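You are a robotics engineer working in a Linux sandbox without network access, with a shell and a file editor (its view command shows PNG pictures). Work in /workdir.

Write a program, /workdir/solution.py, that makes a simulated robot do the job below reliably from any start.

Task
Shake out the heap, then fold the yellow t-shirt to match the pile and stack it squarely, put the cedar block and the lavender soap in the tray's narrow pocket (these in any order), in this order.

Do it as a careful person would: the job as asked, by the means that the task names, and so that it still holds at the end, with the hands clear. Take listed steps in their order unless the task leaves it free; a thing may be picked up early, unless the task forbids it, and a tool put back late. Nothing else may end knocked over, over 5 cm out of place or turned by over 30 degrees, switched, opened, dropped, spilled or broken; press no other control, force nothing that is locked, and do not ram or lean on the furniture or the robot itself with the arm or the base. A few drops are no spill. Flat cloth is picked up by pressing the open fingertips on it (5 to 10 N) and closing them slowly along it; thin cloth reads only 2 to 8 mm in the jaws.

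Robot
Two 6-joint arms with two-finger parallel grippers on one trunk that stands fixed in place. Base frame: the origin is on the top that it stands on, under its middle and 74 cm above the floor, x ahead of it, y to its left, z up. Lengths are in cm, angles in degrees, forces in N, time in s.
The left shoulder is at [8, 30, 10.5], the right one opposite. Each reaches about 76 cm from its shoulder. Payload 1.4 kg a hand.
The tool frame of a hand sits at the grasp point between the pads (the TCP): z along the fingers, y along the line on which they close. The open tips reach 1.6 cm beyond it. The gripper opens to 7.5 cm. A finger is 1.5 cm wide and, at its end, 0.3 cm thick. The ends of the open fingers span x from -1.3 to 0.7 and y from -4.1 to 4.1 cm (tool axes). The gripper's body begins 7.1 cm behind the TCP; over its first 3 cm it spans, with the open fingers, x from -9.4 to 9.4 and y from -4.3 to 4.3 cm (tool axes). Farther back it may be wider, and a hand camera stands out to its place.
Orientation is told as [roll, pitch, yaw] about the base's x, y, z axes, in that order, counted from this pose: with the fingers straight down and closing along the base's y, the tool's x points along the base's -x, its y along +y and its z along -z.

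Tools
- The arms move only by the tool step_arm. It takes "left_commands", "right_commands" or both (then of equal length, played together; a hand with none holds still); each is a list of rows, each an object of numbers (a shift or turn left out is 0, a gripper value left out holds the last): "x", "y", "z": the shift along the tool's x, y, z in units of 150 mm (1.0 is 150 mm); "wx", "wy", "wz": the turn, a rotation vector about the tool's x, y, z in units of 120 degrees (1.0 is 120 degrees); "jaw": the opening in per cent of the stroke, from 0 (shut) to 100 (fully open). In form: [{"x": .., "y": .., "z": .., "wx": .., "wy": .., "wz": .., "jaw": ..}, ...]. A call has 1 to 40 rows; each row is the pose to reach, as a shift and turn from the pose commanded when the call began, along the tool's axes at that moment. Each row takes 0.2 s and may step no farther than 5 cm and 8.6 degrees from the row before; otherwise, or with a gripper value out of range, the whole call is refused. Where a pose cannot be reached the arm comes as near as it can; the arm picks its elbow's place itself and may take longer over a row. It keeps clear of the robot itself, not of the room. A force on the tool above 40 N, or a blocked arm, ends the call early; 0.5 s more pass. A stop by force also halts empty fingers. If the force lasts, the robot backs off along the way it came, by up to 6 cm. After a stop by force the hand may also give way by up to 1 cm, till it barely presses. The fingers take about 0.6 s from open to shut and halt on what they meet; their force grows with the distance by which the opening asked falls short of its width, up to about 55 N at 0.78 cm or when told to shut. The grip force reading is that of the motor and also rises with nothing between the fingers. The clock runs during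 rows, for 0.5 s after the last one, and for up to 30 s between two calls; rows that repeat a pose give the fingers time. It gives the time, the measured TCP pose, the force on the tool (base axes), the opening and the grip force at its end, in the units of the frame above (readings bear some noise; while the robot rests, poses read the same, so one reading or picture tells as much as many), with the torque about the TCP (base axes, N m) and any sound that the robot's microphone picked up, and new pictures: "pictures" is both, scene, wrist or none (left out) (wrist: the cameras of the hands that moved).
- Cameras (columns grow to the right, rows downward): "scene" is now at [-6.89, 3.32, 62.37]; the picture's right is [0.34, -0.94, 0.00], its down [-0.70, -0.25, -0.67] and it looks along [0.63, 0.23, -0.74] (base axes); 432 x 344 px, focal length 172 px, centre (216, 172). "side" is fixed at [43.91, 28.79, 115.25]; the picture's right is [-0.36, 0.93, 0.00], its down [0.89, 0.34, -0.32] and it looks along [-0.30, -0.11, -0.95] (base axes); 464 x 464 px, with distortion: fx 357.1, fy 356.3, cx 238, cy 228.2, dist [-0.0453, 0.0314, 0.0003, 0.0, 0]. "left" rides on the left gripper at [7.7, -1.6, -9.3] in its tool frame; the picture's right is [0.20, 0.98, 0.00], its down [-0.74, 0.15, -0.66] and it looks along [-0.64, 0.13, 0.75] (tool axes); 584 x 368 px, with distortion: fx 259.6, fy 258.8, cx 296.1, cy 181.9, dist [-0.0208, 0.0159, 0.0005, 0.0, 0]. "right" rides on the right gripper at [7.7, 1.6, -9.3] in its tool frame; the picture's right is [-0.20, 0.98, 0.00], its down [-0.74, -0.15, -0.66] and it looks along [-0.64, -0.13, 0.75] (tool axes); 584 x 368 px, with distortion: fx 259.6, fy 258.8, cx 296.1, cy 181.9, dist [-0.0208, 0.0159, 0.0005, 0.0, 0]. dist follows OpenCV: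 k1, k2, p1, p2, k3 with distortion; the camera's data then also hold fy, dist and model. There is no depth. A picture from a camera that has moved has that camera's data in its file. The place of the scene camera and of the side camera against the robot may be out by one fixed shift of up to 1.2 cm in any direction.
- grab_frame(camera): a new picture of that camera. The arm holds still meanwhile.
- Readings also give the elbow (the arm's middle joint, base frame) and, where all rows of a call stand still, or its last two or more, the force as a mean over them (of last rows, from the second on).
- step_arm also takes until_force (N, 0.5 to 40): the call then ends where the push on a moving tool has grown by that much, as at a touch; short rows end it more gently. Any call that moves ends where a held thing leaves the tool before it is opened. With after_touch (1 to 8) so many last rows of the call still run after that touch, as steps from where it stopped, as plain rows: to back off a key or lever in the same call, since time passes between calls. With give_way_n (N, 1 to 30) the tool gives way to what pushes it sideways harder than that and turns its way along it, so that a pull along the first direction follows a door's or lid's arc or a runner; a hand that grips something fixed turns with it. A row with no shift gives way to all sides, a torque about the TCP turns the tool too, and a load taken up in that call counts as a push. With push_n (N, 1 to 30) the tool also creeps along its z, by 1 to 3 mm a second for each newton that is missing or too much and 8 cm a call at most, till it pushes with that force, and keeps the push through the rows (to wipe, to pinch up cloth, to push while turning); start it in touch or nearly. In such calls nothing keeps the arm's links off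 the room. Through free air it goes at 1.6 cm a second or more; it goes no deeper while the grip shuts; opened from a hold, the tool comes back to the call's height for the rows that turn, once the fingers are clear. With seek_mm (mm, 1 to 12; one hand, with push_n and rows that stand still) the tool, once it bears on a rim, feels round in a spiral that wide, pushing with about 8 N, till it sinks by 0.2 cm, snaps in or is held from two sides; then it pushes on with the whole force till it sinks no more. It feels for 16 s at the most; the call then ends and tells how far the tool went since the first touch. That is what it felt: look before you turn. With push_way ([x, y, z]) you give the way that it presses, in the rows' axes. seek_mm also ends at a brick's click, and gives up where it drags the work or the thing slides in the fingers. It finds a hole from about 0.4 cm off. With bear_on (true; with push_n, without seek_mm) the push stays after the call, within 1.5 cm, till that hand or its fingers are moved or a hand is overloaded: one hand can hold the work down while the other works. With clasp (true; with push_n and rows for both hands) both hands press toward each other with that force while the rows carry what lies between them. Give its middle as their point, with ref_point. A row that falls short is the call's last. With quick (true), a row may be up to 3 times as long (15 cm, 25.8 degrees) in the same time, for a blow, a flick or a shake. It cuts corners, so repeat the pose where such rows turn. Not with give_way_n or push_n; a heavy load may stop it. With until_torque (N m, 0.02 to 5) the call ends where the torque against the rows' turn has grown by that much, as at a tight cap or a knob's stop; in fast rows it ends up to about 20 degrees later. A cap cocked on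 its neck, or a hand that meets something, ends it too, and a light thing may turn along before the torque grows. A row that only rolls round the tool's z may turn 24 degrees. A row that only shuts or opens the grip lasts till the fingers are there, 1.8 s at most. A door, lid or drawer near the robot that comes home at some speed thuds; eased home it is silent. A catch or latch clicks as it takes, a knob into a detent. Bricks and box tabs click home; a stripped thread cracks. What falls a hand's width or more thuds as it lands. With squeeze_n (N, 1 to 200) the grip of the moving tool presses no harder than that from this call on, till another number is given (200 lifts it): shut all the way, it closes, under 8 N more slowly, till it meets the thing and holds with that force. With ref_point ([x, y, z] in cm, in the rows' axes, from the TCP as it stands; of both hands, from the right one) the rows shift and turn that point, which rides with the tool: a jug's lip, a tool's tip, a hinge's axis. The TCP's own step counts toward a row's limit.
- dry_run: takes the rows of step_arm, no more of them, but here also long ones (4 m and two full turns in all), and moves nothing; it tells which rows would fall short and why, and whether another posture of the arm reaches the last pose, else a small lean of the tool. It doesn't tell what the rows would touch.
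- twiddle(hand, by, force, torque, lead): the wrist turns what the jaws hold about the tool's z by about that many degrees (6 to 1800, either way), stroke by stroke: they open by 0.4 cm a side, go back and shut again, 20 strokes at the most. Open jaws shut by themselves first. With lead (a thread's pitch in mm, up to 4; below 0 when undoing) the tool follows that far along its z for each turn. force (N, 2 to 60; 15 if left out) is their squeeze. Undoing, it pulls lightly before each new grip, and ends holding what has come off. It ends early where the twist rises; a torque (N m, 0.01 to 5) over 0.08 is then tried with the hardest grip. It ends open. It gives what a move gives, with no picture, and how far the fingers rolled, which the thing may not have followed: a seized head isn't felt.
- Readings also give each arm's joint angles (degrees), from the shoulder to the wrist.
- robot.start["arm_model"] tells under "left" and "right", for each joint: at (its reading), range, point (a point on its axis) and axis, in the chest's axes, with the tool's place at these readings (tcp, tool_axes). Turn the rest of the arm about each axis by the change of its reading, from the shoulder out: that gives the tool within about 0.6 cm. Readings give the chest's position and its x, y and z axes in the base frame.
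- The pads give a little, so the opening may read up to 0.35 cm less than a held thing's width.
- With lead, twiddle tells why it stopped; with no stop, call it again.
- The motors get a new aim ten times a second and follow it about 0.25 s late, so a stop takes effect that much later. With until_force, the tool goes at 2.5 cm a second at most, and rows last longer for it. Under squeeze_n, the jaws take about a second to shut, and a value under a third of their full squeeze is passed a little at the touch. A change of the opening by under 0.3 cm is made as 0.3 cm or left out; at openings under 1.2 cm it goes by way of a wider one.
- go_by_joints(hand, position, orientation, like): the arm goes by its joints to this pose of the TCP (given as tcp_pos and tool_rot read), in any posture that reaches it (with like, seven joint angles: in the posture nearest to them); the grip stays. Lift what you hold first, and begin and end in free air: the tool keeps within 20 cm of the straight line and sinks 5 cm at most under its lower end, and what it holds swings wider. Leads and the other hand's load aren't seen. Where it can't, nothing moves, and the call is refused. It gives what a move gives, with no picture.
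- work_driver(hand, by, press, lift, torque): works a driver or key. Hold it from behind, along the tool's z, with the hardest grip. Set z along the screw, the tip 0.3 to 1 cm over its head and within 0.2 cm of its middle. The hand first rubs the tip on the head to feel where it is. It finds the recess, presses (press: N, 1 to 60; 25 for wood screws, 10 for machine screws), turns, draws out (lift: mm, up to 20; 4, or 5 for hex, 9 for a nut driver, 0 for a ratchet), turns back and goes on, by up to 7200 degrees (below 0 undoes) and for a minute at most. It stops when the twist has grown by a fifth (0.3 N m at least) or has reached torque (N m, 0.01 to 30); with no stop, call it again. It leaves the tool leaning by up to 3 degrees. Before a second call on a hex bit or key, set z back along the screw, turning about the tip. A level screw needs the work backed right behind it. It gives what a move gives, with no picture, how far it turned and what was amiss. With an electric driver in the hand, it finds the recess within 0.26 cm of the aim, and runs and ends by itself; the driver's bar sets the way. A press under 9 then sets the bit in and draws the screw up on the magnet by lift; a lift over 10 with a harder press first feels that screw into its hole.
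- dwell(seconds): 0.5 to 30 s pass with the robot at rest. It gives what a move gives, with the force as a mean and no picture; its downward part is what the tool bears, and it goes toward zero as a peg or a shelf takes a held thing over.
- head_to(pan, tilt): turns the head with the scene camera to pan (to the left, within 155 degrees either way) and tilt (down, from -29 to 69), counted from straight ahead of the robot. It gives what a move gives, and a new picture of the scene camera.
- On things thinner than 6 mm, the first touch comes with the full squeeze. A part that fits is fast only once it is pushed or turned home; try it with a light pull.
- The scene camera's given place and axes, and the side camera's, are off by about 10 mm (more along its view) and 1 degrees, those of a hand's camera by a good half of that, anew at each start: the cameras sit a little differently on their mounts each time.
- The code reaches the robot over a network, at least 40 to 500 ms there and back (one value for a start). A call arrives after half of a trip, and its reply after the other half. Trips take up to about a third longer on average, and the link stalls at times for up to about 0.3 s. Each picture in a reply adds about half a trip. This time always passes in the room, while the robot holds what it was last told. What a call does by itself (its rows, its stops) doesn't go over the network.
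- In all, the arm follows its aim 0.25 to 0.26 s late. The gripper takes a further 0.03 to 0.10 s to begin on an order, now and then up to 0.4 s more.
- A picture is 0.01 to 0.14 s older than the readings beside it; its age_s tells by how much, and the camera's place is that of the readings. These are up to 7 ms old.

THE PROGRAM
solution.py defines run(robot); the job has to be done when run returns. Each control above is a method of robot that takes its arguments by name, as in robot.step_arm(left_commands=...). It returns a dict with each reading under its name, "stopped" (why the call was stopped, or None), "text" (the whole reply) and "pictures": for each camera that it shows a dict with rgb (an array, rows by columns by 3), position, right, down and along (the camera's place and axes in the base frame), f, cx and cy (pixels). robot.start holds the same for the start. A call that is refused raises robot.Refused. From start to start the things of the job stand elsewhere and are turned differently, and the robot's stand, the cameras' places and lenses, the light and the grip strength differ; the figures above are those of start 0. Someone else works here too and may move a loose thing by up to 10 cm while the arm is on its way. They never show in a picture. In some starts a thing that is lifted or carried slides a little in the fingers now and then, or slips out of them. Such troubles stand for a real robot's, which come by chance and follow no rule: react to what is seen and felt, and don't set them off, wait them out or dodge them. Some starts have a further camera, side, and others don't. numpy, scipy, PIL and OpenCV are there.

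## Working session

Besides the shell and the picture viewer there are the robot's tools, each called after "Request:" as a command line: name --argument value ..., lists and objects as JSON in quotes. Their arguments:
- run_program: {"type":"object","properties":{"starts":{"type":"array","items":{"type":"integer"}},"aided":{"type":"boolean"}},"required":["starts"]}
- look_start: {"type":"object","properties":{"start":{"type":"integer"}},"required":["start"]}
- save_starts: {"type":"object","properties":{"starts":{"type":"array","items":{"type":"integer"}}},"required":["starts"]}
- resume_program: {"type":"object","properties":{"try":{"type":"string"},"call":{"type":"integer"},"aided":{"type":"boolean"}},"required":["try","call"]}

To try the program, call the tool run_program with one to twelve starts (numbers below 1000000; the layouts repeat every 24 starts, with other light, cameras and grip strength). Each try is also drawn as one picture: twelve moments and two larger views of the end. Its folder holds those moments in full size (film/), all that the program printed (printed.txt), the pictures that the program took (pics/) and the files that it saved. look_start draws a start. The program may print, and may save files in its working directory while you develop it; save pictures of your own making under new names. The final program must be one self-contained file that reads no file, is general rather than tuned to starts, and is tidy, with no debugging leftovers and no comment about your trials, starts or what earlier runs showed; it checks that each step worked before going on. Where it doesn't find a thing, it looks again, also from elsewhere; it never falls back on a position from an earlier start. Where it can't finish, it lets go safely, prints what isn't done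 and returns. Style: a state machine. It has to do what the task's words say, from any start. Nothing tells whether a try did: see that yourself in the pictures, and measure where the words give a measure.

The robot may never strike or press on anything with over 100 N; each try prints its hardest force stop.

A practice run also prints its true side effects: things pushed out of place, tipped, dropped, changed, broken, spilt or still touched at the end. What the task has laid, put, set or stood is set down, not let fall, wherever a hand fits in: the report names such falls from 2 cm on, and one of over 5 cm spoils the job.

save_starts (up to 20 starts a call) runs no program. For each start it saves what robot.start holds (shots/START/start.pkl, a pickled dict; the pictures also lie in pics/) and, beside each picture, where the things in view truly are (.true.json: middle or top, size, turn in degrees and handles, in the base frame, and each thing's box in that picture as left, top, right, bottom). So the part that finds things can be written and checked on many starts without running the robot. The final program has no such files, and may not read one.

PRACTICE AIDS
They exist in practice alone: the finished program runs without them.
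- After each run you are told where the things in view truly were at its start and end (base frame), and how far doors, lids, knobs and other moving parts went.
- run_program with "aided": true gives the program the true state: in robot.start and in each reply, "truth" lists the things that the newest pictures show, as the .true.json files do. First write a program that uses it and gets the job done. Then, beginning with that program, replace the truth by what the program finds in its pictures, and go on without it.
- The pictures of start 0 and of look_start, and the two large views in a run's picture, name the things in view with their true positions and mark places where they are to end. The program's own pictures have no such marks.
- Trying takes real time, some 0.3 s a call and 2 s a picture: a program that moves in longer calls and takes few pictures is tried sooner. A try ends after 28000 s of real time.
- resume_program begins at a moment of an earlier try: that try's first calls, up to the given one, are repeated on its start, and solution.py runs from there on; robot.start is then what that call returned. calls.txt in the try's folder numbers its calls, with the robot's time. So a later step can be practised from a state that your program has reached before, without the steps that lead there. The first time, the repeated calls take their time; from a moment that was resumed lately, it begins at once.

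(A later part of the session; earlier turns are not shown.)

```bash
cd /workdir; sed -n 268,494p src/e_job.py
```

```text
        return self.first_reachable(hand, [dipped(pose(place, PRESS, closing_yaw(direction, near) + turn, pitch), direction)
                                           for turn, pitch in changes], 1.5)

    def holds(self, hand, least=0.08):
        return self.arms.opening(hand) > least and self.arms.reading[hand + "_finger_force"] > 3

    def pinch(self, grips, gap=4.0, height=8.0, first=None, least=0.08):
        """Presses the open fingertips on the cloth and closes them. Backs out again unless they catch enough of it."""
        motion, grips = self.move(*grips).jaw(gap), shifted(grips, z=(0, -0.3, 0.4, -0.6)[self.tries % 4])
        if first:
            motion.travel(first)
        motion.travel(shifted(grips, z=height)).wait(1).to(shifted(grips, z=4.2)).to(shifted(grips, z=1.3), 6)
        motion.to(grips, 6).wait(2).shut(5).play(slack=2)
        held_back = [hand for hand in grips if self.arms.reading[hand + "_finger_force"] < 30]
        shut = all(self.arms.opening(hand) < np.min(gap) - 1 for hand in grips)
        if held_back and shut:
            self.move(*held_back).by(z=2).shut(3).play()
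        missed = [hand for hand in grips if shut and not self.holds(hand, least if self.tries < 2 else 0.08)]
        if missed or not shut:
            self.misses.update(missed)
            self.move(*grips).jaw(gap).wait(4).by(z=3, speed=12).to(shifted(grips, z=height)).to(first or {}).play(slack=3)
            raise Trouble("the fingers caught too little cloth")
        self.misses.clear()

    def let_go(self, *hands, gap=3.0):
        self.aside(self.move(*hands).jaw(gap).wait(4).by(z=3, speed=12).by(z=7))

    def carry(self, motion, pictures=None):
        if not motion.play(pictures, slack=3, jolts=2):
            raise Trouble("a hand fell short of its way")
        if not all(self.holds(hand, 0.05) for hand in motion.rows):
            raise Trouble("the shirt slipped from the fingers")

    def shake(self, motion):
        for _ in range(2):
            motion.by(z=-11, speed=60).wait(1).by(z=11, speed=60).wait(1)
        return motion

    def follow(self, way, speed=16):
        motion = self.move(*way[0])
        for poses in way:
            motion.to(poses, speed)
        self.carry(motion.wait(1))

    def take(self, hand, name, by_ends=False, leans=LEANS):
        """Picks up a small thing; gives the angle from the hand's yaw to the thing's length."""
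        self.move(hand).jaw(7.5).wait(4).play(squeeze_n=200)
        place, along = self.find(name)
        yaws = sorted((wrapped(along + turn) for turn in (90, -90)), key=abs)
        if not by_ends:
            yaws = sorted((wrapped(along + turn) for turn in (0, 180)), key=abs) + yaws
        grip = self.first_reachable(hand, [pose(place + back * heading(yaw + off), GRASP, yaw + off, pitch)
                                           for group in leans for off in (0, 15, -15, 30, -30)
                                           for pitch, back in group for yaw in yaws])
        print("take", name, place.round(1), along, grip[3:])  #dbg
        motion = self.move(hand).travel({hand: grip + (0, 0, 9, 0, 0, 0)}).wait(1).to({hand: grip + (0, 0, 4, 0, 0, 0)})
        whole = motion.to({hand: grip}, 8).wait(1).jaw(0).wait(6).play(squeeze_n=35)
        if not whole or not 1.5 < self.arms.opening(hand) < np.hypot(THINGS[name][0], 0 if by_ends else THINGS[name][1]) + 0.4:
            raise Trouble("the fingers missed the %s" % name)
        return 90 * round(wrapped(along - grip[3], 180) / 90)

    def bring(self, hand, way, speed=20, pictures=None):
        """Carries the held thing through these poses."""
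        held, motion = self.arms.opening(hand), self.move(hand)
        for one in way:
            motion.to({hand: one}, speed)
        if not motion.wait(2).play(pictures) or self.arms.opening(hand) < held - 1:
            raise Trouble("a thing slipped from the %s hand" % hand)

    def put(self, hand, place, yaws):
        """Carries the held thing low over the table and sets it down."""
        start, low = self.arms.pose[hand], vec(0, 0, 2.8, 0, 0, 0)
        end = self.first_reachable(hand, [pose(place, GRASP, yaw, start[4]) for yaw in (*yaws, start[3])])
        self.bring(hand, [start + low, np.r_[max(start[0], 24), start[1:]] + low, end + low, end + low / 3, end])
        self.let_go(hand, gap=min(self.arms.opening(hand) + 2, 7.5))

    def slide_tray(self, stops):
        """Takes the tray by the rim of its right side and slides it through these stops: x, y and yaw."""
        def handle(at, out=0.0):
            return pose(at[:2] + HANDLE * heading(at[2]) - (TRAY[1] / 2 - 0.25 + out) * heading(at[2] + 90), 2.4, at[2])

        wide = handle(self.tray, 0.7)
        self.move("left").jaw(4.2).travel({"left": wide + (0, 0, 11, 0, 0, 0)}).wait(1).to({"left": wide}, 15).wait(2).play()
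        if self.arms.measured("left")[0][2] > 3.6:
            raise Trouble("the fingers did not get round the tray's rim")
        self.move("left").jaw(0).to({"left": handle(self.tray)}).wait(5).play(squeeze_n=200)
        if not 0.2 < self.arms.opening("left") < 1.0:
            raise Trouble("the fingers missed the tray's rim")
        self.home = self.tray if self.home is None else self.home
        motion = self.move("left")
        for stop in stops:
            motion.to({"left": handle(stop)}, 12)
        goal = motion.pose["left"]
        motion.wait(2).play(slack=3)
        at = self.arms.measured_pose("left")
        self.tray = np.r_[at[:2] - handle(vec(0, 0, at[3]))[:2], at[3]]
        if np.linalg.norm((goal - at)[:2]) > 5 or self.arms.opening("left") < 0.2:
            raise Trouble("the tray did not follow")
        self.move("left").by(*(goal - at)[:2], speed=6).wait(2).to({"left": goal}).play(slack=3)
        self.move("left").jaw(3).wait(4).by(z=11).play(slack=3)
        self.tray = stops[-1]

    def tray_route(self, goal):
        """The stops on the tray's way: it has to get past the left arm's foot, and makes a quarter turn."""
        lane, home = min(self.front - 5, 34), self.tray if self.home is None else self.home
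        stops = [vec(lane, home[1], 0)] + [vec(lane, 30 - 3 * step, -30 * step) for step in range(4)] + [vec(TRAY_NEAR[0], 12, -90)]
        if goal[2] < -45:
            return [stop for stop in stops[:-1] if stop[1] < self.tray[1] + 1 and self.tray[2] > -80] + [goal]
        return [stop for stop in stops[::-1] if stop[1] > self.tray[1] + 1 and self.tray[1] < home[1] - 6] + [goal]

    def take_fold(self, floor=0.0):
        """Pinches all layers near the ends of the last fold; gives its middle, its direction and the hands' offsets on it."""
        points, out = self.packet(floor)
        middle, width = left_end(points, out)
        deeper, ways = 0.25 * np.minimum([self.misses[hand] for hand in HANDS], 2), []
        offsets = vec(7.0, -7.3) + 0.3 * max(width - 18.2, 0) * vec(1, -1) + deeper[1] - deeper[0]
        print("fold", middle, width, bearing(out), np.ptp(points @ left_of(out)), deeper)  #dbg
        for turn, lean in ((0, 0), (8, 0), (16, -5)):
            splay = vec(*TAKE_FOLD) + (max(-3 - bearing(out), 0), 0, 0) + [(0, 0, 0), (turn, lean, 0)]
            grips = abreast(middle, floor + PRESS - 0.3 * (floor > 0), bearing(out), offsets, splay)
            for hand, bite in zip(HANDS, FOLD_BITES + deeper):
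                grips[hand][:2] -= bite * left_of(out)
            ways.append({hand: [grip + (5, 10 * SIDE[hand], 11.5 + 1.5 * SIDE[hand], 0, 0, 0), grip + (0, 0, 6, 0, 0, 0), grip]
                         for hand, grip in grips.items()})
        way = next(filter(self.arms.can_reach, ways), ways[-1])
        print("lean", way["right"][-1])  #dbg
        first, grips = ({hand: way[hand][i] for hand in HANDS} for i in (0, -1))
        self.pinch(grips, FOLD_GAPS + 2 * deeper, 7, first, least=0.3)
        return middle - FOLD_BITES[0] * left_of(out), bearing(out), offsets

    # ---- states

    def survey(self):
        self.move().by(z=4).to(ASIDE, 50).play()
        for hand in HANDS:
            self.arms.settle(hand)
        self.mount, self.tint, self.front, self.right = calibrate(self.look())
        return "gauge_arms"

    def gauge_arms(self):
        """Learns how far each arm's readings are off, from its camera's views of the mounting plates."""
        for hand in HANDS:
            errors, sights, motion = np.zeros(12), [], self.move(hand).jaw(0).travel({hand: mirrored(hand, (26, 12, 14, 40, 0, 0))})
            for plate, view in PLATE_VIEWS:
                if not motion.travel({hand: mirrored(hand, view)}).wait(2).play("wrist"):
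                    raise Trouble("the %s hand did not get to its view" % hand)
                shot, motion = (self.arms.measured(hand), self.arms.reading["pictures"][hand]), self.move(hand)
                holes = plate_holes(hand_picture(hand, *shot, errors), plate * SIDE[hand])
                if holes:
                    sights.append((*shot, *holes))
                    errors = arm_errors(hand, sights)
            self.arms.errors[hand] = errors
            print("errors", hand, len(sights), errors.round(1))  #dbg
            self.aside(self.move(hand).travel({hand: mirrored(hand, (26, 20, 15, -60, 0, 0))}))
        return "clear_area"

    def clear_area(self):
        """Parks the block and the soap at the table's right end, out of the shirt's way."""
        places = {name: self.find(name)[0] for name in THINGS}
        spots = [vec(x, max(self.right + 4, -35)) for x in (min(self.front - 4.5, 40), np.clip(self.front - 14.5, 24.5, 30))]
        for name, other in zip(THINGS, list(THINGS)[::-1]):
            if places[name][1] > -30.5:
                spot = max(spots, key=lambda spot: min(np.linalg.norm(spot - places[other]), 8))
                angle = self.take("right", name)
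                self.put("right", spot, [wrapped(-angle - 30, 180) + 30, 0, 45])
                return "clear_area"
        self.move("right").wait(1).play("scene", squeeze_n=200)
        return "take_right_sleeve"

    def take_right_sleeve(self):
        """The tips of the sleeves are the heap's sharp corners. Pulling the right one out makes room for both hands."""
        plan, mask = self.shirt()
        (left, _, _), (right, outward, _) = opposite_tips(resampled(plan.outline(mask)), plan.eye)
        across = unit(left - right)
        outward = heading(bearing(outward - across) + 25)
        self.pinch({"right": self.grip_pose("right", right - (0.4 + 0.3 * self.tries) * outward, outward, 20)}, 3.2, 11, least=0.17)
        self.carry(self.move("right").by(*-6 * across, z=3).wait(1), "scene")
        self.tip = left - (1, 2)
        return "take_left_sleeve"

    def take_left_sleeve(self):
        plan, mask = self.shirt()
        found = corners(resampled(plan.outline(mask)))
        self.tip, outward, _ = min(found, key=lambda c: np.linalg.norm(c[0] - self.tip) - 0.04 * min(c[2], 90))
        outward = unit(outward + unit(self.tip - self.arms.pose["right"][:2]))
        print("tip", self.tip, bearing(outward))  #dbg
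        grip = self.grip_pose("left", self.tip - (0.7 + 0.3 * self.tries) * outward, outward, -20)
        self.pinch({"left": grip}, 3.4, 11, least=0.17)
        return "shake_out"

    def shake_out(self):
        """Lifts the heap by both sleeves, shakes it and draws it onto the table, face up."""
        both = lambda x, z, span: {hand: pose((x, 5 + SIDE[hand] * span / 2), z, -SIDE[hand] * 30) for hand in HANDS}
        low = np.interp(self.front, (37, 47, 52), (23, 18.5, 16))
        ends = {"left": pose((18.5, 25), low, 30), "right": pose((15.5, -17), low, -15, 28, 18)}
        self.carry(self.shake(self.move().by(z=10).to(both(self.front + 2, 36, 44), 35)))
        self.carry(self.move().to(both(self.front + 1, low + 3, 43)).to(ends).to(shifted(ends, z=11 - low), 15))
        self.aside(self.move("left").to({"left": pose((20, 25), 6, 30)}).jaw(4).wait(4).by(z=8))
        return "take_hem"

    def take_hem(self):
        """The left hand takes the hem's corner on the side whose sleeve the right hand still holds."""
        plan, mask = self.shirt()
        corner, outward, _ = max(corners(resampled(plan.outline(mask))), key=lambda c: c[0] @ heading(-30))
        grip = self.grip_pose("left", corner - 1.7 * outward, heading(bearing(outward) + 45), -70)
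        print("corner", corner, bearing(outward), grip)  #dbg
        self.pinch({"left": grip}, first={"left": pose((34, 20), 14, grip[3] / 2)})
        return "spread"

    def spread(self):
        """Hangs the shirt from that side and draws it onto the table, face down with its collar to the right."""
        both = lambda x, z, ahead, above: {"left": pose((x, 19), z, -10),
                                           "right": pose((x - ahead, -11.5), z + above, np.interp(x - ahead, (3, 9), (25, 70)))}
        out, near = self.front + 4, np.clip(self.front - 26, 12, 18)
        self.carry(self.shake(self.move().by(z=10).to(both(out, 28, 0, SLEEVE), 35)))
        self.carry(self.move().to(both(out, 8, 0, SLEEVE)).to(both(out - 8, 6, SLEEVE - 1, 2))
                   .to(both(near + 6, 4, SLEEVE, 0)).to(both(near, 2.6, SLEEVE, 0)).wait(1), "scene")
        plan, mask = self.shirt()
        x, y = plan.points(mask).T
        print("spread", near, np.ptp(y[x > near + 10]), x.max(), plan.area(mask))  #dbg
        flat = plan.area(mask) > 650 and np.ptp(y[x > near + 10]) > 34.5 and x.max() > min(near + 32, self.front - 2)
        return "fold_near" if flat or self.visits["spread"] >= 3 else "spread"

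    def fold_near(self):
        """Lays the held side over. Where much of the shirt hangs off the table, the flap comes out wider by itself."""
        starts, ends = dict(self.arms.pose), {}
        for hand, (x, y, _, yaw, _, _) in starts.items():
```

```bash
cd /workdir; cat src/d_move.py; ls runs | tail -5; ls runs/053* | head -30
```

```text
# ---------------------------------------------------------------- arms
# A pose is (x, y, z, yaw, pitch, roll). With pitch the fingers point ahead along the yaw's heading and
# both tips stay level; with roll they point to the left of it, along the line on which they close.

DOWN = np.diag([-1.0, 1, -1])
SHOULDER = {hand: vec(6, 30 * SIDE[hand], 10.5) for hand in HANDS}
UPPER_ARM, FOREARM, WRIST, HAND, CRANK = 26.4, 25.22, 7.4, 16.63, 4.4
JOINT_RANGE = vec(-148, -88, 19, -74, 2, -118), vec(173, 118, 161, 101.7, 178, 118)
REST, SAG = vec(39.7, 29.5, 12), 0.8                    # where the left TCP is as it reads, but for this sag
ERROR_SPREAD = vec(0.6, 0.5, 0.5, 2.5, 1.7, 2.7, 0.3, 0.3, 0.5, 0.35, 0.35, 0.35)   # six joints, then the camera's mount
TIPS = 1.6                                              # how far the fingertips reach beyond the TCP


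def pose(place, z, yaw=0.0, pitch=0.0, roll=0.0):
    return vec(place[0], place[1], z, yaw, pitch, roll)


def posture(hand, place, axes):
    """The six joint angles, in radians, that bring the tool to a place with these axes."""
    x, z = axes[..., 0], axes[..., 2]
    wrist = place - CRANK * x - HAND * z - SHOULDER[hand]
    swing = np.arctan2(wrist[..., 1], wrist[..., 0])
    cos, sin = np.cos(swing), np.sin(swing)
    dip = wrapped(np.arctan2(z[..., 0] * cos + z[..., 1] * sin, z[..., 2]) - np.pi / 2, 2 * np.pi) + np.pi / 2
    out, up = np.hypot(wrist[..., 0], wrist[..., 1]) - 2 - WRIST * np.sin(dip), wrist[..., 2] - WRIST * np.cos(dip)
    elbow = np.arccos(np.clip((out ** 2 + up ** 2 - UPPER_ARM ** 2 - FOREARM ** 2) / (2 * UPPER_ARM * FOREARM), -1, 1))
    lift = np.arctan2(out, up) - np.arctan2(FOREARM * np.sin(elbow), UPPER_ARM + FOREARM * np.cos(elbow))
    aside = np.pi / 2 + np.arcsin(np.clip(z[..., 1] * cos - z[..., 0] * sin, -1, 1))
    unrolled = np.stack([cos * np.cos(dip), sin * np.cos(dip), -np.sin(dip)], -1)
    roll = np.arctan2((x * np.cross(z, unrolled)).sum(-1), (x * unrolled).sum(-1))
    return np.stack([swing, lift, elbow, dip - lift - elbow, aside, roll], -1)


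def tool_at(hand, joints):
    """The tool's place and axes at these joint angles."""
    swing, lift, elbow, bend, aside, roll = np.moveaxis(joints, -1, 0)[..., None]
    way = lambda dip: np.concatenate([np.sin(dip) * np.cos(swing), np.sin(dip) * np.sin(swing), np.cos(dip)], -1)
    dip, level = lift + elbow + bend, way(0 * lift + np.pi / 2)
    wrist = SHOULDER[hand] + 2 * level + UPPER_ARM * way(lift) + FOREARM * way(lift + elbow) + WRIST * way(dip)
    z = np.sin(aside) * way(dip) - np.cos(aside) * np.cross((0, 0, 1), level)
    x = np.cos(roll) * way(dip + np.pi / 2) + np.sin(roll) * np.cross(z, way(dip + np.pi / 2))
    return wrist + CRANK * x + HAND * z, np.stack([x, np.cross(z, x), z], -1)


def deviation(hand, place, axes, offsets):
    """The shift and the turn from where the tool reads to where it is, when the joints are off by these angles."""
    def change(joints, offsets):
        (read, read_axes), (true, true_axes) = tool_at(hand, joints), tool_at(hand, joints + np.radians(offsets))
        return true - read, true_axes @ np.swapaxes(read_axes, -1, -2)

    rest = REST * (1, SIDE[hand], 1)
    farther = np.linalg.norm((place - SHOULDER[hand])[..., :2], axis=-1) - np.linalg.norm((rest - SHOULDER[hand])[:2])
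    shift, turn = change(posture(hand, place, axes), offsets + np.multiply.outer(farther, (0, 0.02, 0, 0, 0, 0)))
    return shift - change(posture(hand, rest, DOWN), offsets)[0] - (0, 0, SAG), turn


def hand_picture(hand, tool, data, errors):
    """A hand camera's picture from its true place, given the tool's pose as read and the arm's errors."""
    shift, turn = deviation(hand, *tool, errors[:6])
    axes = {name: turn @ data[name] for name in ("right", "down", "along")}
    return Picture({**data, **axes, "position": tool[0] + shift + turn @ (data["position"] - tool[0])}, errors[6:])


def arm_errors(hand, sights):
    """The errors that best explain these sights of known places: (tool, picture's data, places, pixels)."""
    def misses(errors):
        return np.concatenate([(hand_picture(hand, tool, data, errors).pixels(places) - pixels).ravel()
                               for tool, data, places, pixels in sights] + [errors / ERROR_SPREAD])

    start = least_squares(misses, np.zeros(12), loss="soft_l1", f_scale=3).x
    return least_squares(misses, start, loss="cauchy", f_scale=3).x


def joint_margin(hand, place, axes):
    """By how many degrees the arm's joints stay inside their range; negative where it cannot reach."""
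    joints = np.degrees(posture(hand, place, axes)) * (-SIDE[hand], 1, 1, 1, 1, 1)
    return np.minimum(joints - JOINT_RANGE[0], JOINT_RANGE[1] - joints).min(-1)


def plain_axes(poses):
    return Rotation.from_euler("ZYX", np.asarray(poses)[..., 3:] * (1, -1, 1), degrees=True).as_matrix() @ DOWN


def tool_axes(hand, poses):
    """The tool's axes for each pose, leaning away from the shoulder as far as reaching it takes."""
    away = poses[:, :2] - SHOULDER[hand][:2]
    pivot = np.c_[away[:, 1], -away[:, 0], np.zeros(len(poses))] / np.linalg.norm(away, axis=1)[:, None]
    upright, leans = plain_axes(poses), np.radians(np.arange(0, 110, 3.0))
    trials = Rotation.from_rotvec((pivot[:, None] * leans[:, None]).reshape(-1, 3)).as_matrix()
    spare = joint_margin(hand, poses[:, None, :3], trials.reshape(len(poses), -1, 3, 3) @ upright[:, None]) - 3
    first = np.where((spare >= 0).any(1), (spare >= 0).argmax(1), spare.argmax(1))
    rows, before = np.arange(len(poses)), np.maximum(first - 1, 0)
    back = np.clip(spare[rows, first] / (spare[rows, first] - spare[rows, before] + 1e-9), 0, 1)
    lean = leans[first] - back * (leans[first] - leans[before])
    return Rotation.from_rotvec(pivot * lean[:, None]).as_matrix() @ upright


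def by_tips(hand, wanted):
    """The pose that brings the fingertips, rather than the TCP, over the wanted place."""
    return wanted - np.r_[TIPS * tool_axes(hand, wanted[None])[0, :2, 2], 0, 0, 0, 0]


def row_between(start, end):
    shift = start[1].T @ (end[0] - start[0]) / 15
    turn = np.degrees(Rotation.from_matrix(start[1].T @ end[1]).as_rotvec()) / 120
    return dict(zip(("x", "y", "z", "wx", "wy", "wz"), map(float, np.r_[shift, turn])))


class Arms:
    """Keeps track of what each hand was last told, since all rows count from that."""

    def __init__(self, robot):
        self.robot, self.reading = robot, robot.start
        self.errors = {hand: np.zeros(12) for hand in HANDS}
        self.aim = {hand: self.measured(hand) for hand in HANDS}
        self.pose = {hand: self.measured_pose(hand) for hand in HANDS}
        self.unsure = set(HANDS)

    def measured(self, hand):
        axes = Rotation.from_euler("xyz", self.reading[hand + "_tool_rot"], degrees=True).as_matrix() @ DOWN
        return np.array(self.reading[hand + "_tcp_pos"], float), axes

    def measured_pose(self, hand):
        roll, pitch, yaw = self.reading[hand + "_tool_rot"]
        return np.r_[self.reading[hand + "_tcp_pos"], yaw, -pitch, roll] + self.correction(hand, *self.measured(hand))

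    def correction(self, hand, place, axes):
        """What a pose as read lacks in place and yaw. Heights still leave out the sag that all poses share."""
        shift, turn = deviation(hand, place, axes, self.errors[hand][:6])
        yaw = Rotation.from_matrix(turn).as_rotvec(degrees=True)[..., 2:]
        return np.concatenate([shift + (0, 0, SAG), yaw * (1, 0, 0)], -1)

    def aims(self, hand, poses):
        """The places and axes to ask for, so that the tool comes to these poses."""
        poses = np.array(poses, float)
        poses -= self.correction(hand, poses[:, :3], tool_axes(hand, poses))
        return poses[:, :3], tool_axes(hand, poses)

    def picture(self, hand):
        return hand_picture(hand, self.measured(hand), self.reading["pictures"][hand], self.errors[hand])

    def opening(self, hand):
        return self.reading[hand + "_opening"]

    def jolted(self):
        """Whether the last call was stopped by a force that is gone again."""
        forces = [np.linalg.norm(self.reading[hand + "_contact_force"]) for hand in HANDS]
        return "force" in (self.reading["stopped"] or "") and max(forces) < 15

    def call(self, name, **arguments):
        self.reading = {**self.reading, "stopped": None, **getattr(self.robot, name)(**arguments)}
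        return self.reading

    def step(self, rows, **options):
        """Plays one call of (place, axes, jaw) rows for each hand.

        A row that falls short or is stopped is the call's last: gives how many rows ran, and by how much it fell short.
        """
        commands = {hand + "_commands": [dict(row_between(self.aim[hand], row), **row[2]) for row in rows[hand]]
                    for hand in rows}
        reply = self.call("step_arm", **commands, **options)
        short = re.findall(r"(\w+) hand out of reach.*?row (\d+).*?short by ([\d.]+) cm and ([\d.]+)", reply["text"])
        lasts = [row for _, row, _, _ in short] + re.findall(r"in row (\d+)", reply["stopped"] or "")
        count = min([*map(int, lasts), *map(len, rows.values())])
        for hand in rows:
            self.aim[hand] = rows[hand][count - 1][:2]
            if reply["stopped"] or hand + " hand out of reach" in reply["text"]:
                self.aim[hand] = self.measured(hand)
                self.unsure.add(hand)
        return count, np.inf if reply["stopped"] else max([0] + [float(cm) + float(turn) / 10 for _, _, cm, turn in short])

    def settle(self, hand):
        """In free air: sets the hand's aim outright, after a call has left it in doubt."""
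        (place,), (axes,) = self.aims(hand, [self.pose[hand]])
        angles = Rotation.from_matrix(axes @ DOWN).as_euler("xyz", degrees=True)
        reply = self.call("go_by_joints", hand=hand, position=place.tolist(), orientation=angles.tolist())
        if reply["stopped"]:
            self.aim[hand], self.pose[hand] = self.measured(hand), self.measured_pose(hand)
            raise Trouble("the %s arm was stopped" % hand)
        self.aim[hand] = place, axes
        self.unsure.discard(hand)

    def can_reach(self, ways):
        """Whether the hands can pass through these poses without meeting the robot."""
        commands = {hand + "_commands": [row_between(self.aim[hand], row) for row in zip(*self.aims(hand, way))]
                    for hand, way in ways.items()}
        return "fall short" not in self.robot.dry_run(**commands)["text"]


class Motion:
    """A way for one or both hands, built leg by leg and then played."""

    def __init__(self, arms, hands):
        self.arms, self.grip, self.quick = arms, {hand: {} for hand in hands}, False
        self.pose = {hand: arms.pose[hand] for hand in hands}
        self.last = {hand: arms.aim[hand] for hand in hands}
        self.rows = {hand: [] for hand in hands}

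    def jaw(self, cm):
        """Sets the opening from here on: one for all hands, or one for each."""
        openings = np.broadcast_to(cm, len(self.grip))
        self.grip = {hand: {"jaw": float(np.clip(one / 0.075, 0, 100))} for hand, one in zip(self.grip, openings)}
        return self

    def to(self, poses, speed=24):
        """On to these poses, at so many cm a second at the most."""
        step, turn = speed / 5, np.radians(8.3 if speed < 25 else min(speed / 2.5, 24))
        self.quick |= speed >= 25
        places, turns, effort = {}, {}, 1e-6
        for hand in self.rows:
            way = np.linspace(self.pose[hand], poses.get(hand, self.pose[hand]), 25)
            points, axes = self.arms.aims(hand, way[1:])
            places[hand] = np.vstack([self.last[hand][0], points])
            turns[hand] = Rotation.from_matrix(np.concatenate([[self.last[hand][1]], axes]))
            effort = np.maximum(effort, np.linalg.norm(np.diff(places[hand], axis=0), axis=1) / step)
            effort = np.maximum(effort, (turns[hand][:-1].inv() * turns[hand][1:]).magnitude() / turn)
            self.pose[hand] = way[-1]
        run = np.r_[0, np.cumsum(effort)]
        marks = np.linspace(0, run[-1], int(np.ceil(run[-1])) + 1)[1:]
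        for hand in self.rows:
            stops = np.stack([np.interp(marks, run, places[hand][:, i]) for i in range(3)], -1)
            self.rows[hand] += [(*row, self.grip[hand]) for row in zip(stops, Slerp(run, turns[hand])(marks).as_matrix())]
            self.last[hand] = self.rows[hand][-1][:2]
        return self

    def travel(self, poses):
        """On through free air, giving the arms' own shoulders a wide berth."""
        bends = {}
        for hand, end in poses.items():
            start = self.pose[hand]
            share = (SHOULDER[hand][1] - start[1]) / (end[1] - start[1] + 1e-9)
            bend = start + share * (end - start)
            if 0 < share < 1 and bend[0] < 25:
                bends[hand] = np.r_[25, bend[1], max(bend[2], 11), bend[3:]]
        if bends:
            self.to({hand: bends.get(hand, (self.pose[hand] + end) / 2) for hand, end in poses.items()}, 50)
        return self.to(poses, 50)

    def by(self, x=0.0, y=0.0, z=0.0, speed=24):
        return self.to({hand: self.pose[hand] + (x, y, z, 0, 0, 0) for hand in self.rows}, speed)

    def wait(self, rows):
        """Rows that all but stand still, so that each takes its usual time whatever the fingers do."""
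        for hand, (place, axes) in self.last.items():
            self.rows[hand] += [(place + (0, 0, 0.06 * (i % 2)), axes, self.grip[hand]) for i in range(rows - 1, -1, -1)]
        return self

    def shut(self, rows):
        """Fingers that rub on cloth close slowly, and stay where they are when the call ends."""
        for hand, (place, axes) in self.jaw(0).last.items():
            self.rows[hand].append((place, axes, self.grip[hand]))
        return self.wait(rows)

    def play(self, pictures=None, slack=1.0, jolts=0, **options):
        """Tells whether the hands got to the end with no stop, and no row falling short by more than the slack.

        So many stops by force are passed over, if nothing presses on the hands any more after them.
        """
        done, count = 0, len(next(iter(self.rows.values())))
        while done < count:
            options.update({"quick": True} if self.quick else {})
            options.update({"pictures": pictures} if pictures and done + 40 >= count else {})
            ran, short = self.arms.step({hand: rows[done:done + 40] for hand, rows in self.rows.items()}, **options)
            if jolts and self.arms.jolted():
                jolts, ran = jolts - 1, max(ran - 2, 0)
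            elif short > slack:
                self.arms.pose.update({hand: self.arms.measured_pose(hand) for hand in self.rows})
                return False
            done, self.quick = done + ran, self.quick or short > 0
        self.arms.pose.update(self.pose)
        return True
053_start2034
053_start2036
053_start2037
053_start2038
053_start2039
runs/053_start2018:
calls.txt
film
film.png
pics
printed.txt
solution.py

runs/053_start2020:
calls.txt
film
film.png
pics
printed.txt
solution.py

runs/053_start2021:
calls.txt
film
film.png
pics
printed.txt
solution.py

runs/053_start2022:
calls.txt
film
film.png
pics
printed.txt
```

```bash
cd /workdir; for s in 2018 2036 2038 2021; do echo == $s; cat runs/053_start$s/printed.txt; done; cat dev/final2.py
```

```text
== 2018
clear_area: the fingers missed the block
The shirt's edges lie within 1.4 cm of the pile's.
== 2036
The shirt's edges lie within 1.6 cm of the pile's.
hand_over: the fingers missed the soap
== 2038
clear_area: the fingers missed the block
The shirt's edges lie within 1.7 cm of the pile's.
== 2021
take_left_sleeve: the fingers caught too little cloth
take_left_sleeve: the fingers caught too little cloth
The shirt's edges lie within 0.9 cm of the pile's.
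"""final2.py RUN starts.. -> out/a.png : for runs of the final build. Stack as the head saw it when near, in the tray's frame (pile's true outline red), and the last wrist view"""
import sys,glob,os,json
from cam import load,grid
G={}
for f in sorted(glob.glob('/workdir/src/[a-e]_*.py')): exec(compile(open(f).read(),f,'exec'),G)
globals().update({k:v for k,v in G.items() if k not in('load','grid')})
L=[];S=9
for s in sys.argv[2:]:
    d=f'/workdir/runs/{sys.argv[1]}_start{s}'; F=sorted(glob.glob(d+'/pics/*_scene.png'))
    mount,tint,front,right=calibrate(load(F[1]))
    T=json.load(open(f'/workdir/shots/{int(s)%24}/pics/000_side.true.json'))['things']
    tr=[t for t in T if t['name']=='drawer tray'][0]; pl=max([t for t in T if t['name']=='folded t-shirt'],key=lambda t:t['centre'][2])
    yaw=wrapped(tr['yaw']-90,180); off=np.array(pl['centre'][:2])-tr['centre'][:2]; off=np.array([off@heading(yaw),off@heading(yaw+90)]); py=wrapped(pl['yaw']-tr['yaw'],180)
    for f in F[::-1]:
        c=load(f)
        if abs(c['along'][1])>0.1: continue
        pic=Picture(c,mount); p=Plan(pic,(-4,55),(-35,48),2.6,tint)
        if p.area(p.likeness('shirt')[p.y<15]>0.5)>200: t=p.frame(TRAY_LINES,vec(28,-5),-94,5,14); break
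    else: print(s,'no stack'); continue
    a=np.arange(-14,20,1/S); b=np.arange(14,-14,-1/S); A,B=np.meshgrid(a,b)
    P=t.middle+A[...,None]*heading(t.yaw)+B[...,None]*heading(t.yaw+90)
    uv=pic.pixels(np.dstack([P,0*A+5.6])).astype(np.float32)
    im=cv2.remap(np.ascontiguousarray(c['rgb'][:,:,::-1]),uv[...,0],uv[...,1],cv2.INTER_CUBIC)
    p=Plan(pic,(-4,55),(-35,48),5.6,tint); m=p.sample((p.likeness('shirt')>np.where((p.rgb[...,1]>240)&(p.rgb[...,2]<225),.2,.5)),P)>0.5
    n,lab,st,_=cv2.connectedComponentsWithStats(m.astype(np.uint8)); m=ndimage.binary_fill_holes(lab==1+st[1:,4].argmax())
    Q=np.c_[A[m],B[m]]-off; u=Q@heading(py); v=Q@heading(py+90); q=lambda x:np.quantile(x,(.003,.997))
    e=np.r_[q(u)-(-11.45,11.45),q(v)-(-9.45,9.45)]*(-1,1,-1,1)
    txt='c%+.1f f%+.1f R%+.1f L%+.1f %.1fx%.1f f%.2f'%(*e,np.ptp(q(u)),np.ptp(q(v)),m.sum()/S**2/np.ptp(q(u))/np.ptp(q(v)))
    x=im.astype(np.float32); im=np.uint8(np.clip(x+0.8*(x-cv2.GaussianBlur(x,(0,0),14)).mean(2,keepdims=True),0,255))
    box=np.array([off+a*11.45*heading(py)+b*9.45*heading(py+90) for a,b in((1,1),(1,-1),(-1,-1),(-1,1))])
    cv2.polylines(im,[np.int32(np.c_[(box[:,0]+14)*S,(14-box[:,1])*S])],True,(0,0,255),1)
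    cv2.putText(im,s,(3,14),0,.5,(0,255,255),1); print(s,txt)
    w=cv2.imread(sorted(glob.glob(d+'/pics/*_left.png'))[-1]); w=cv2.resize(w[:300,70:520],None,fx=im.shape[0]/300,fy=im.shape[0]/300,interpolation=cv2.INTER_AREA)
    L.append(np.hstack([im,w]) if os.environ.get('WRIST') else im)
cv2.imwrite('/workdir/out/a.png',grid(L,2 if os.environ.get('WRIST') else 4))
```

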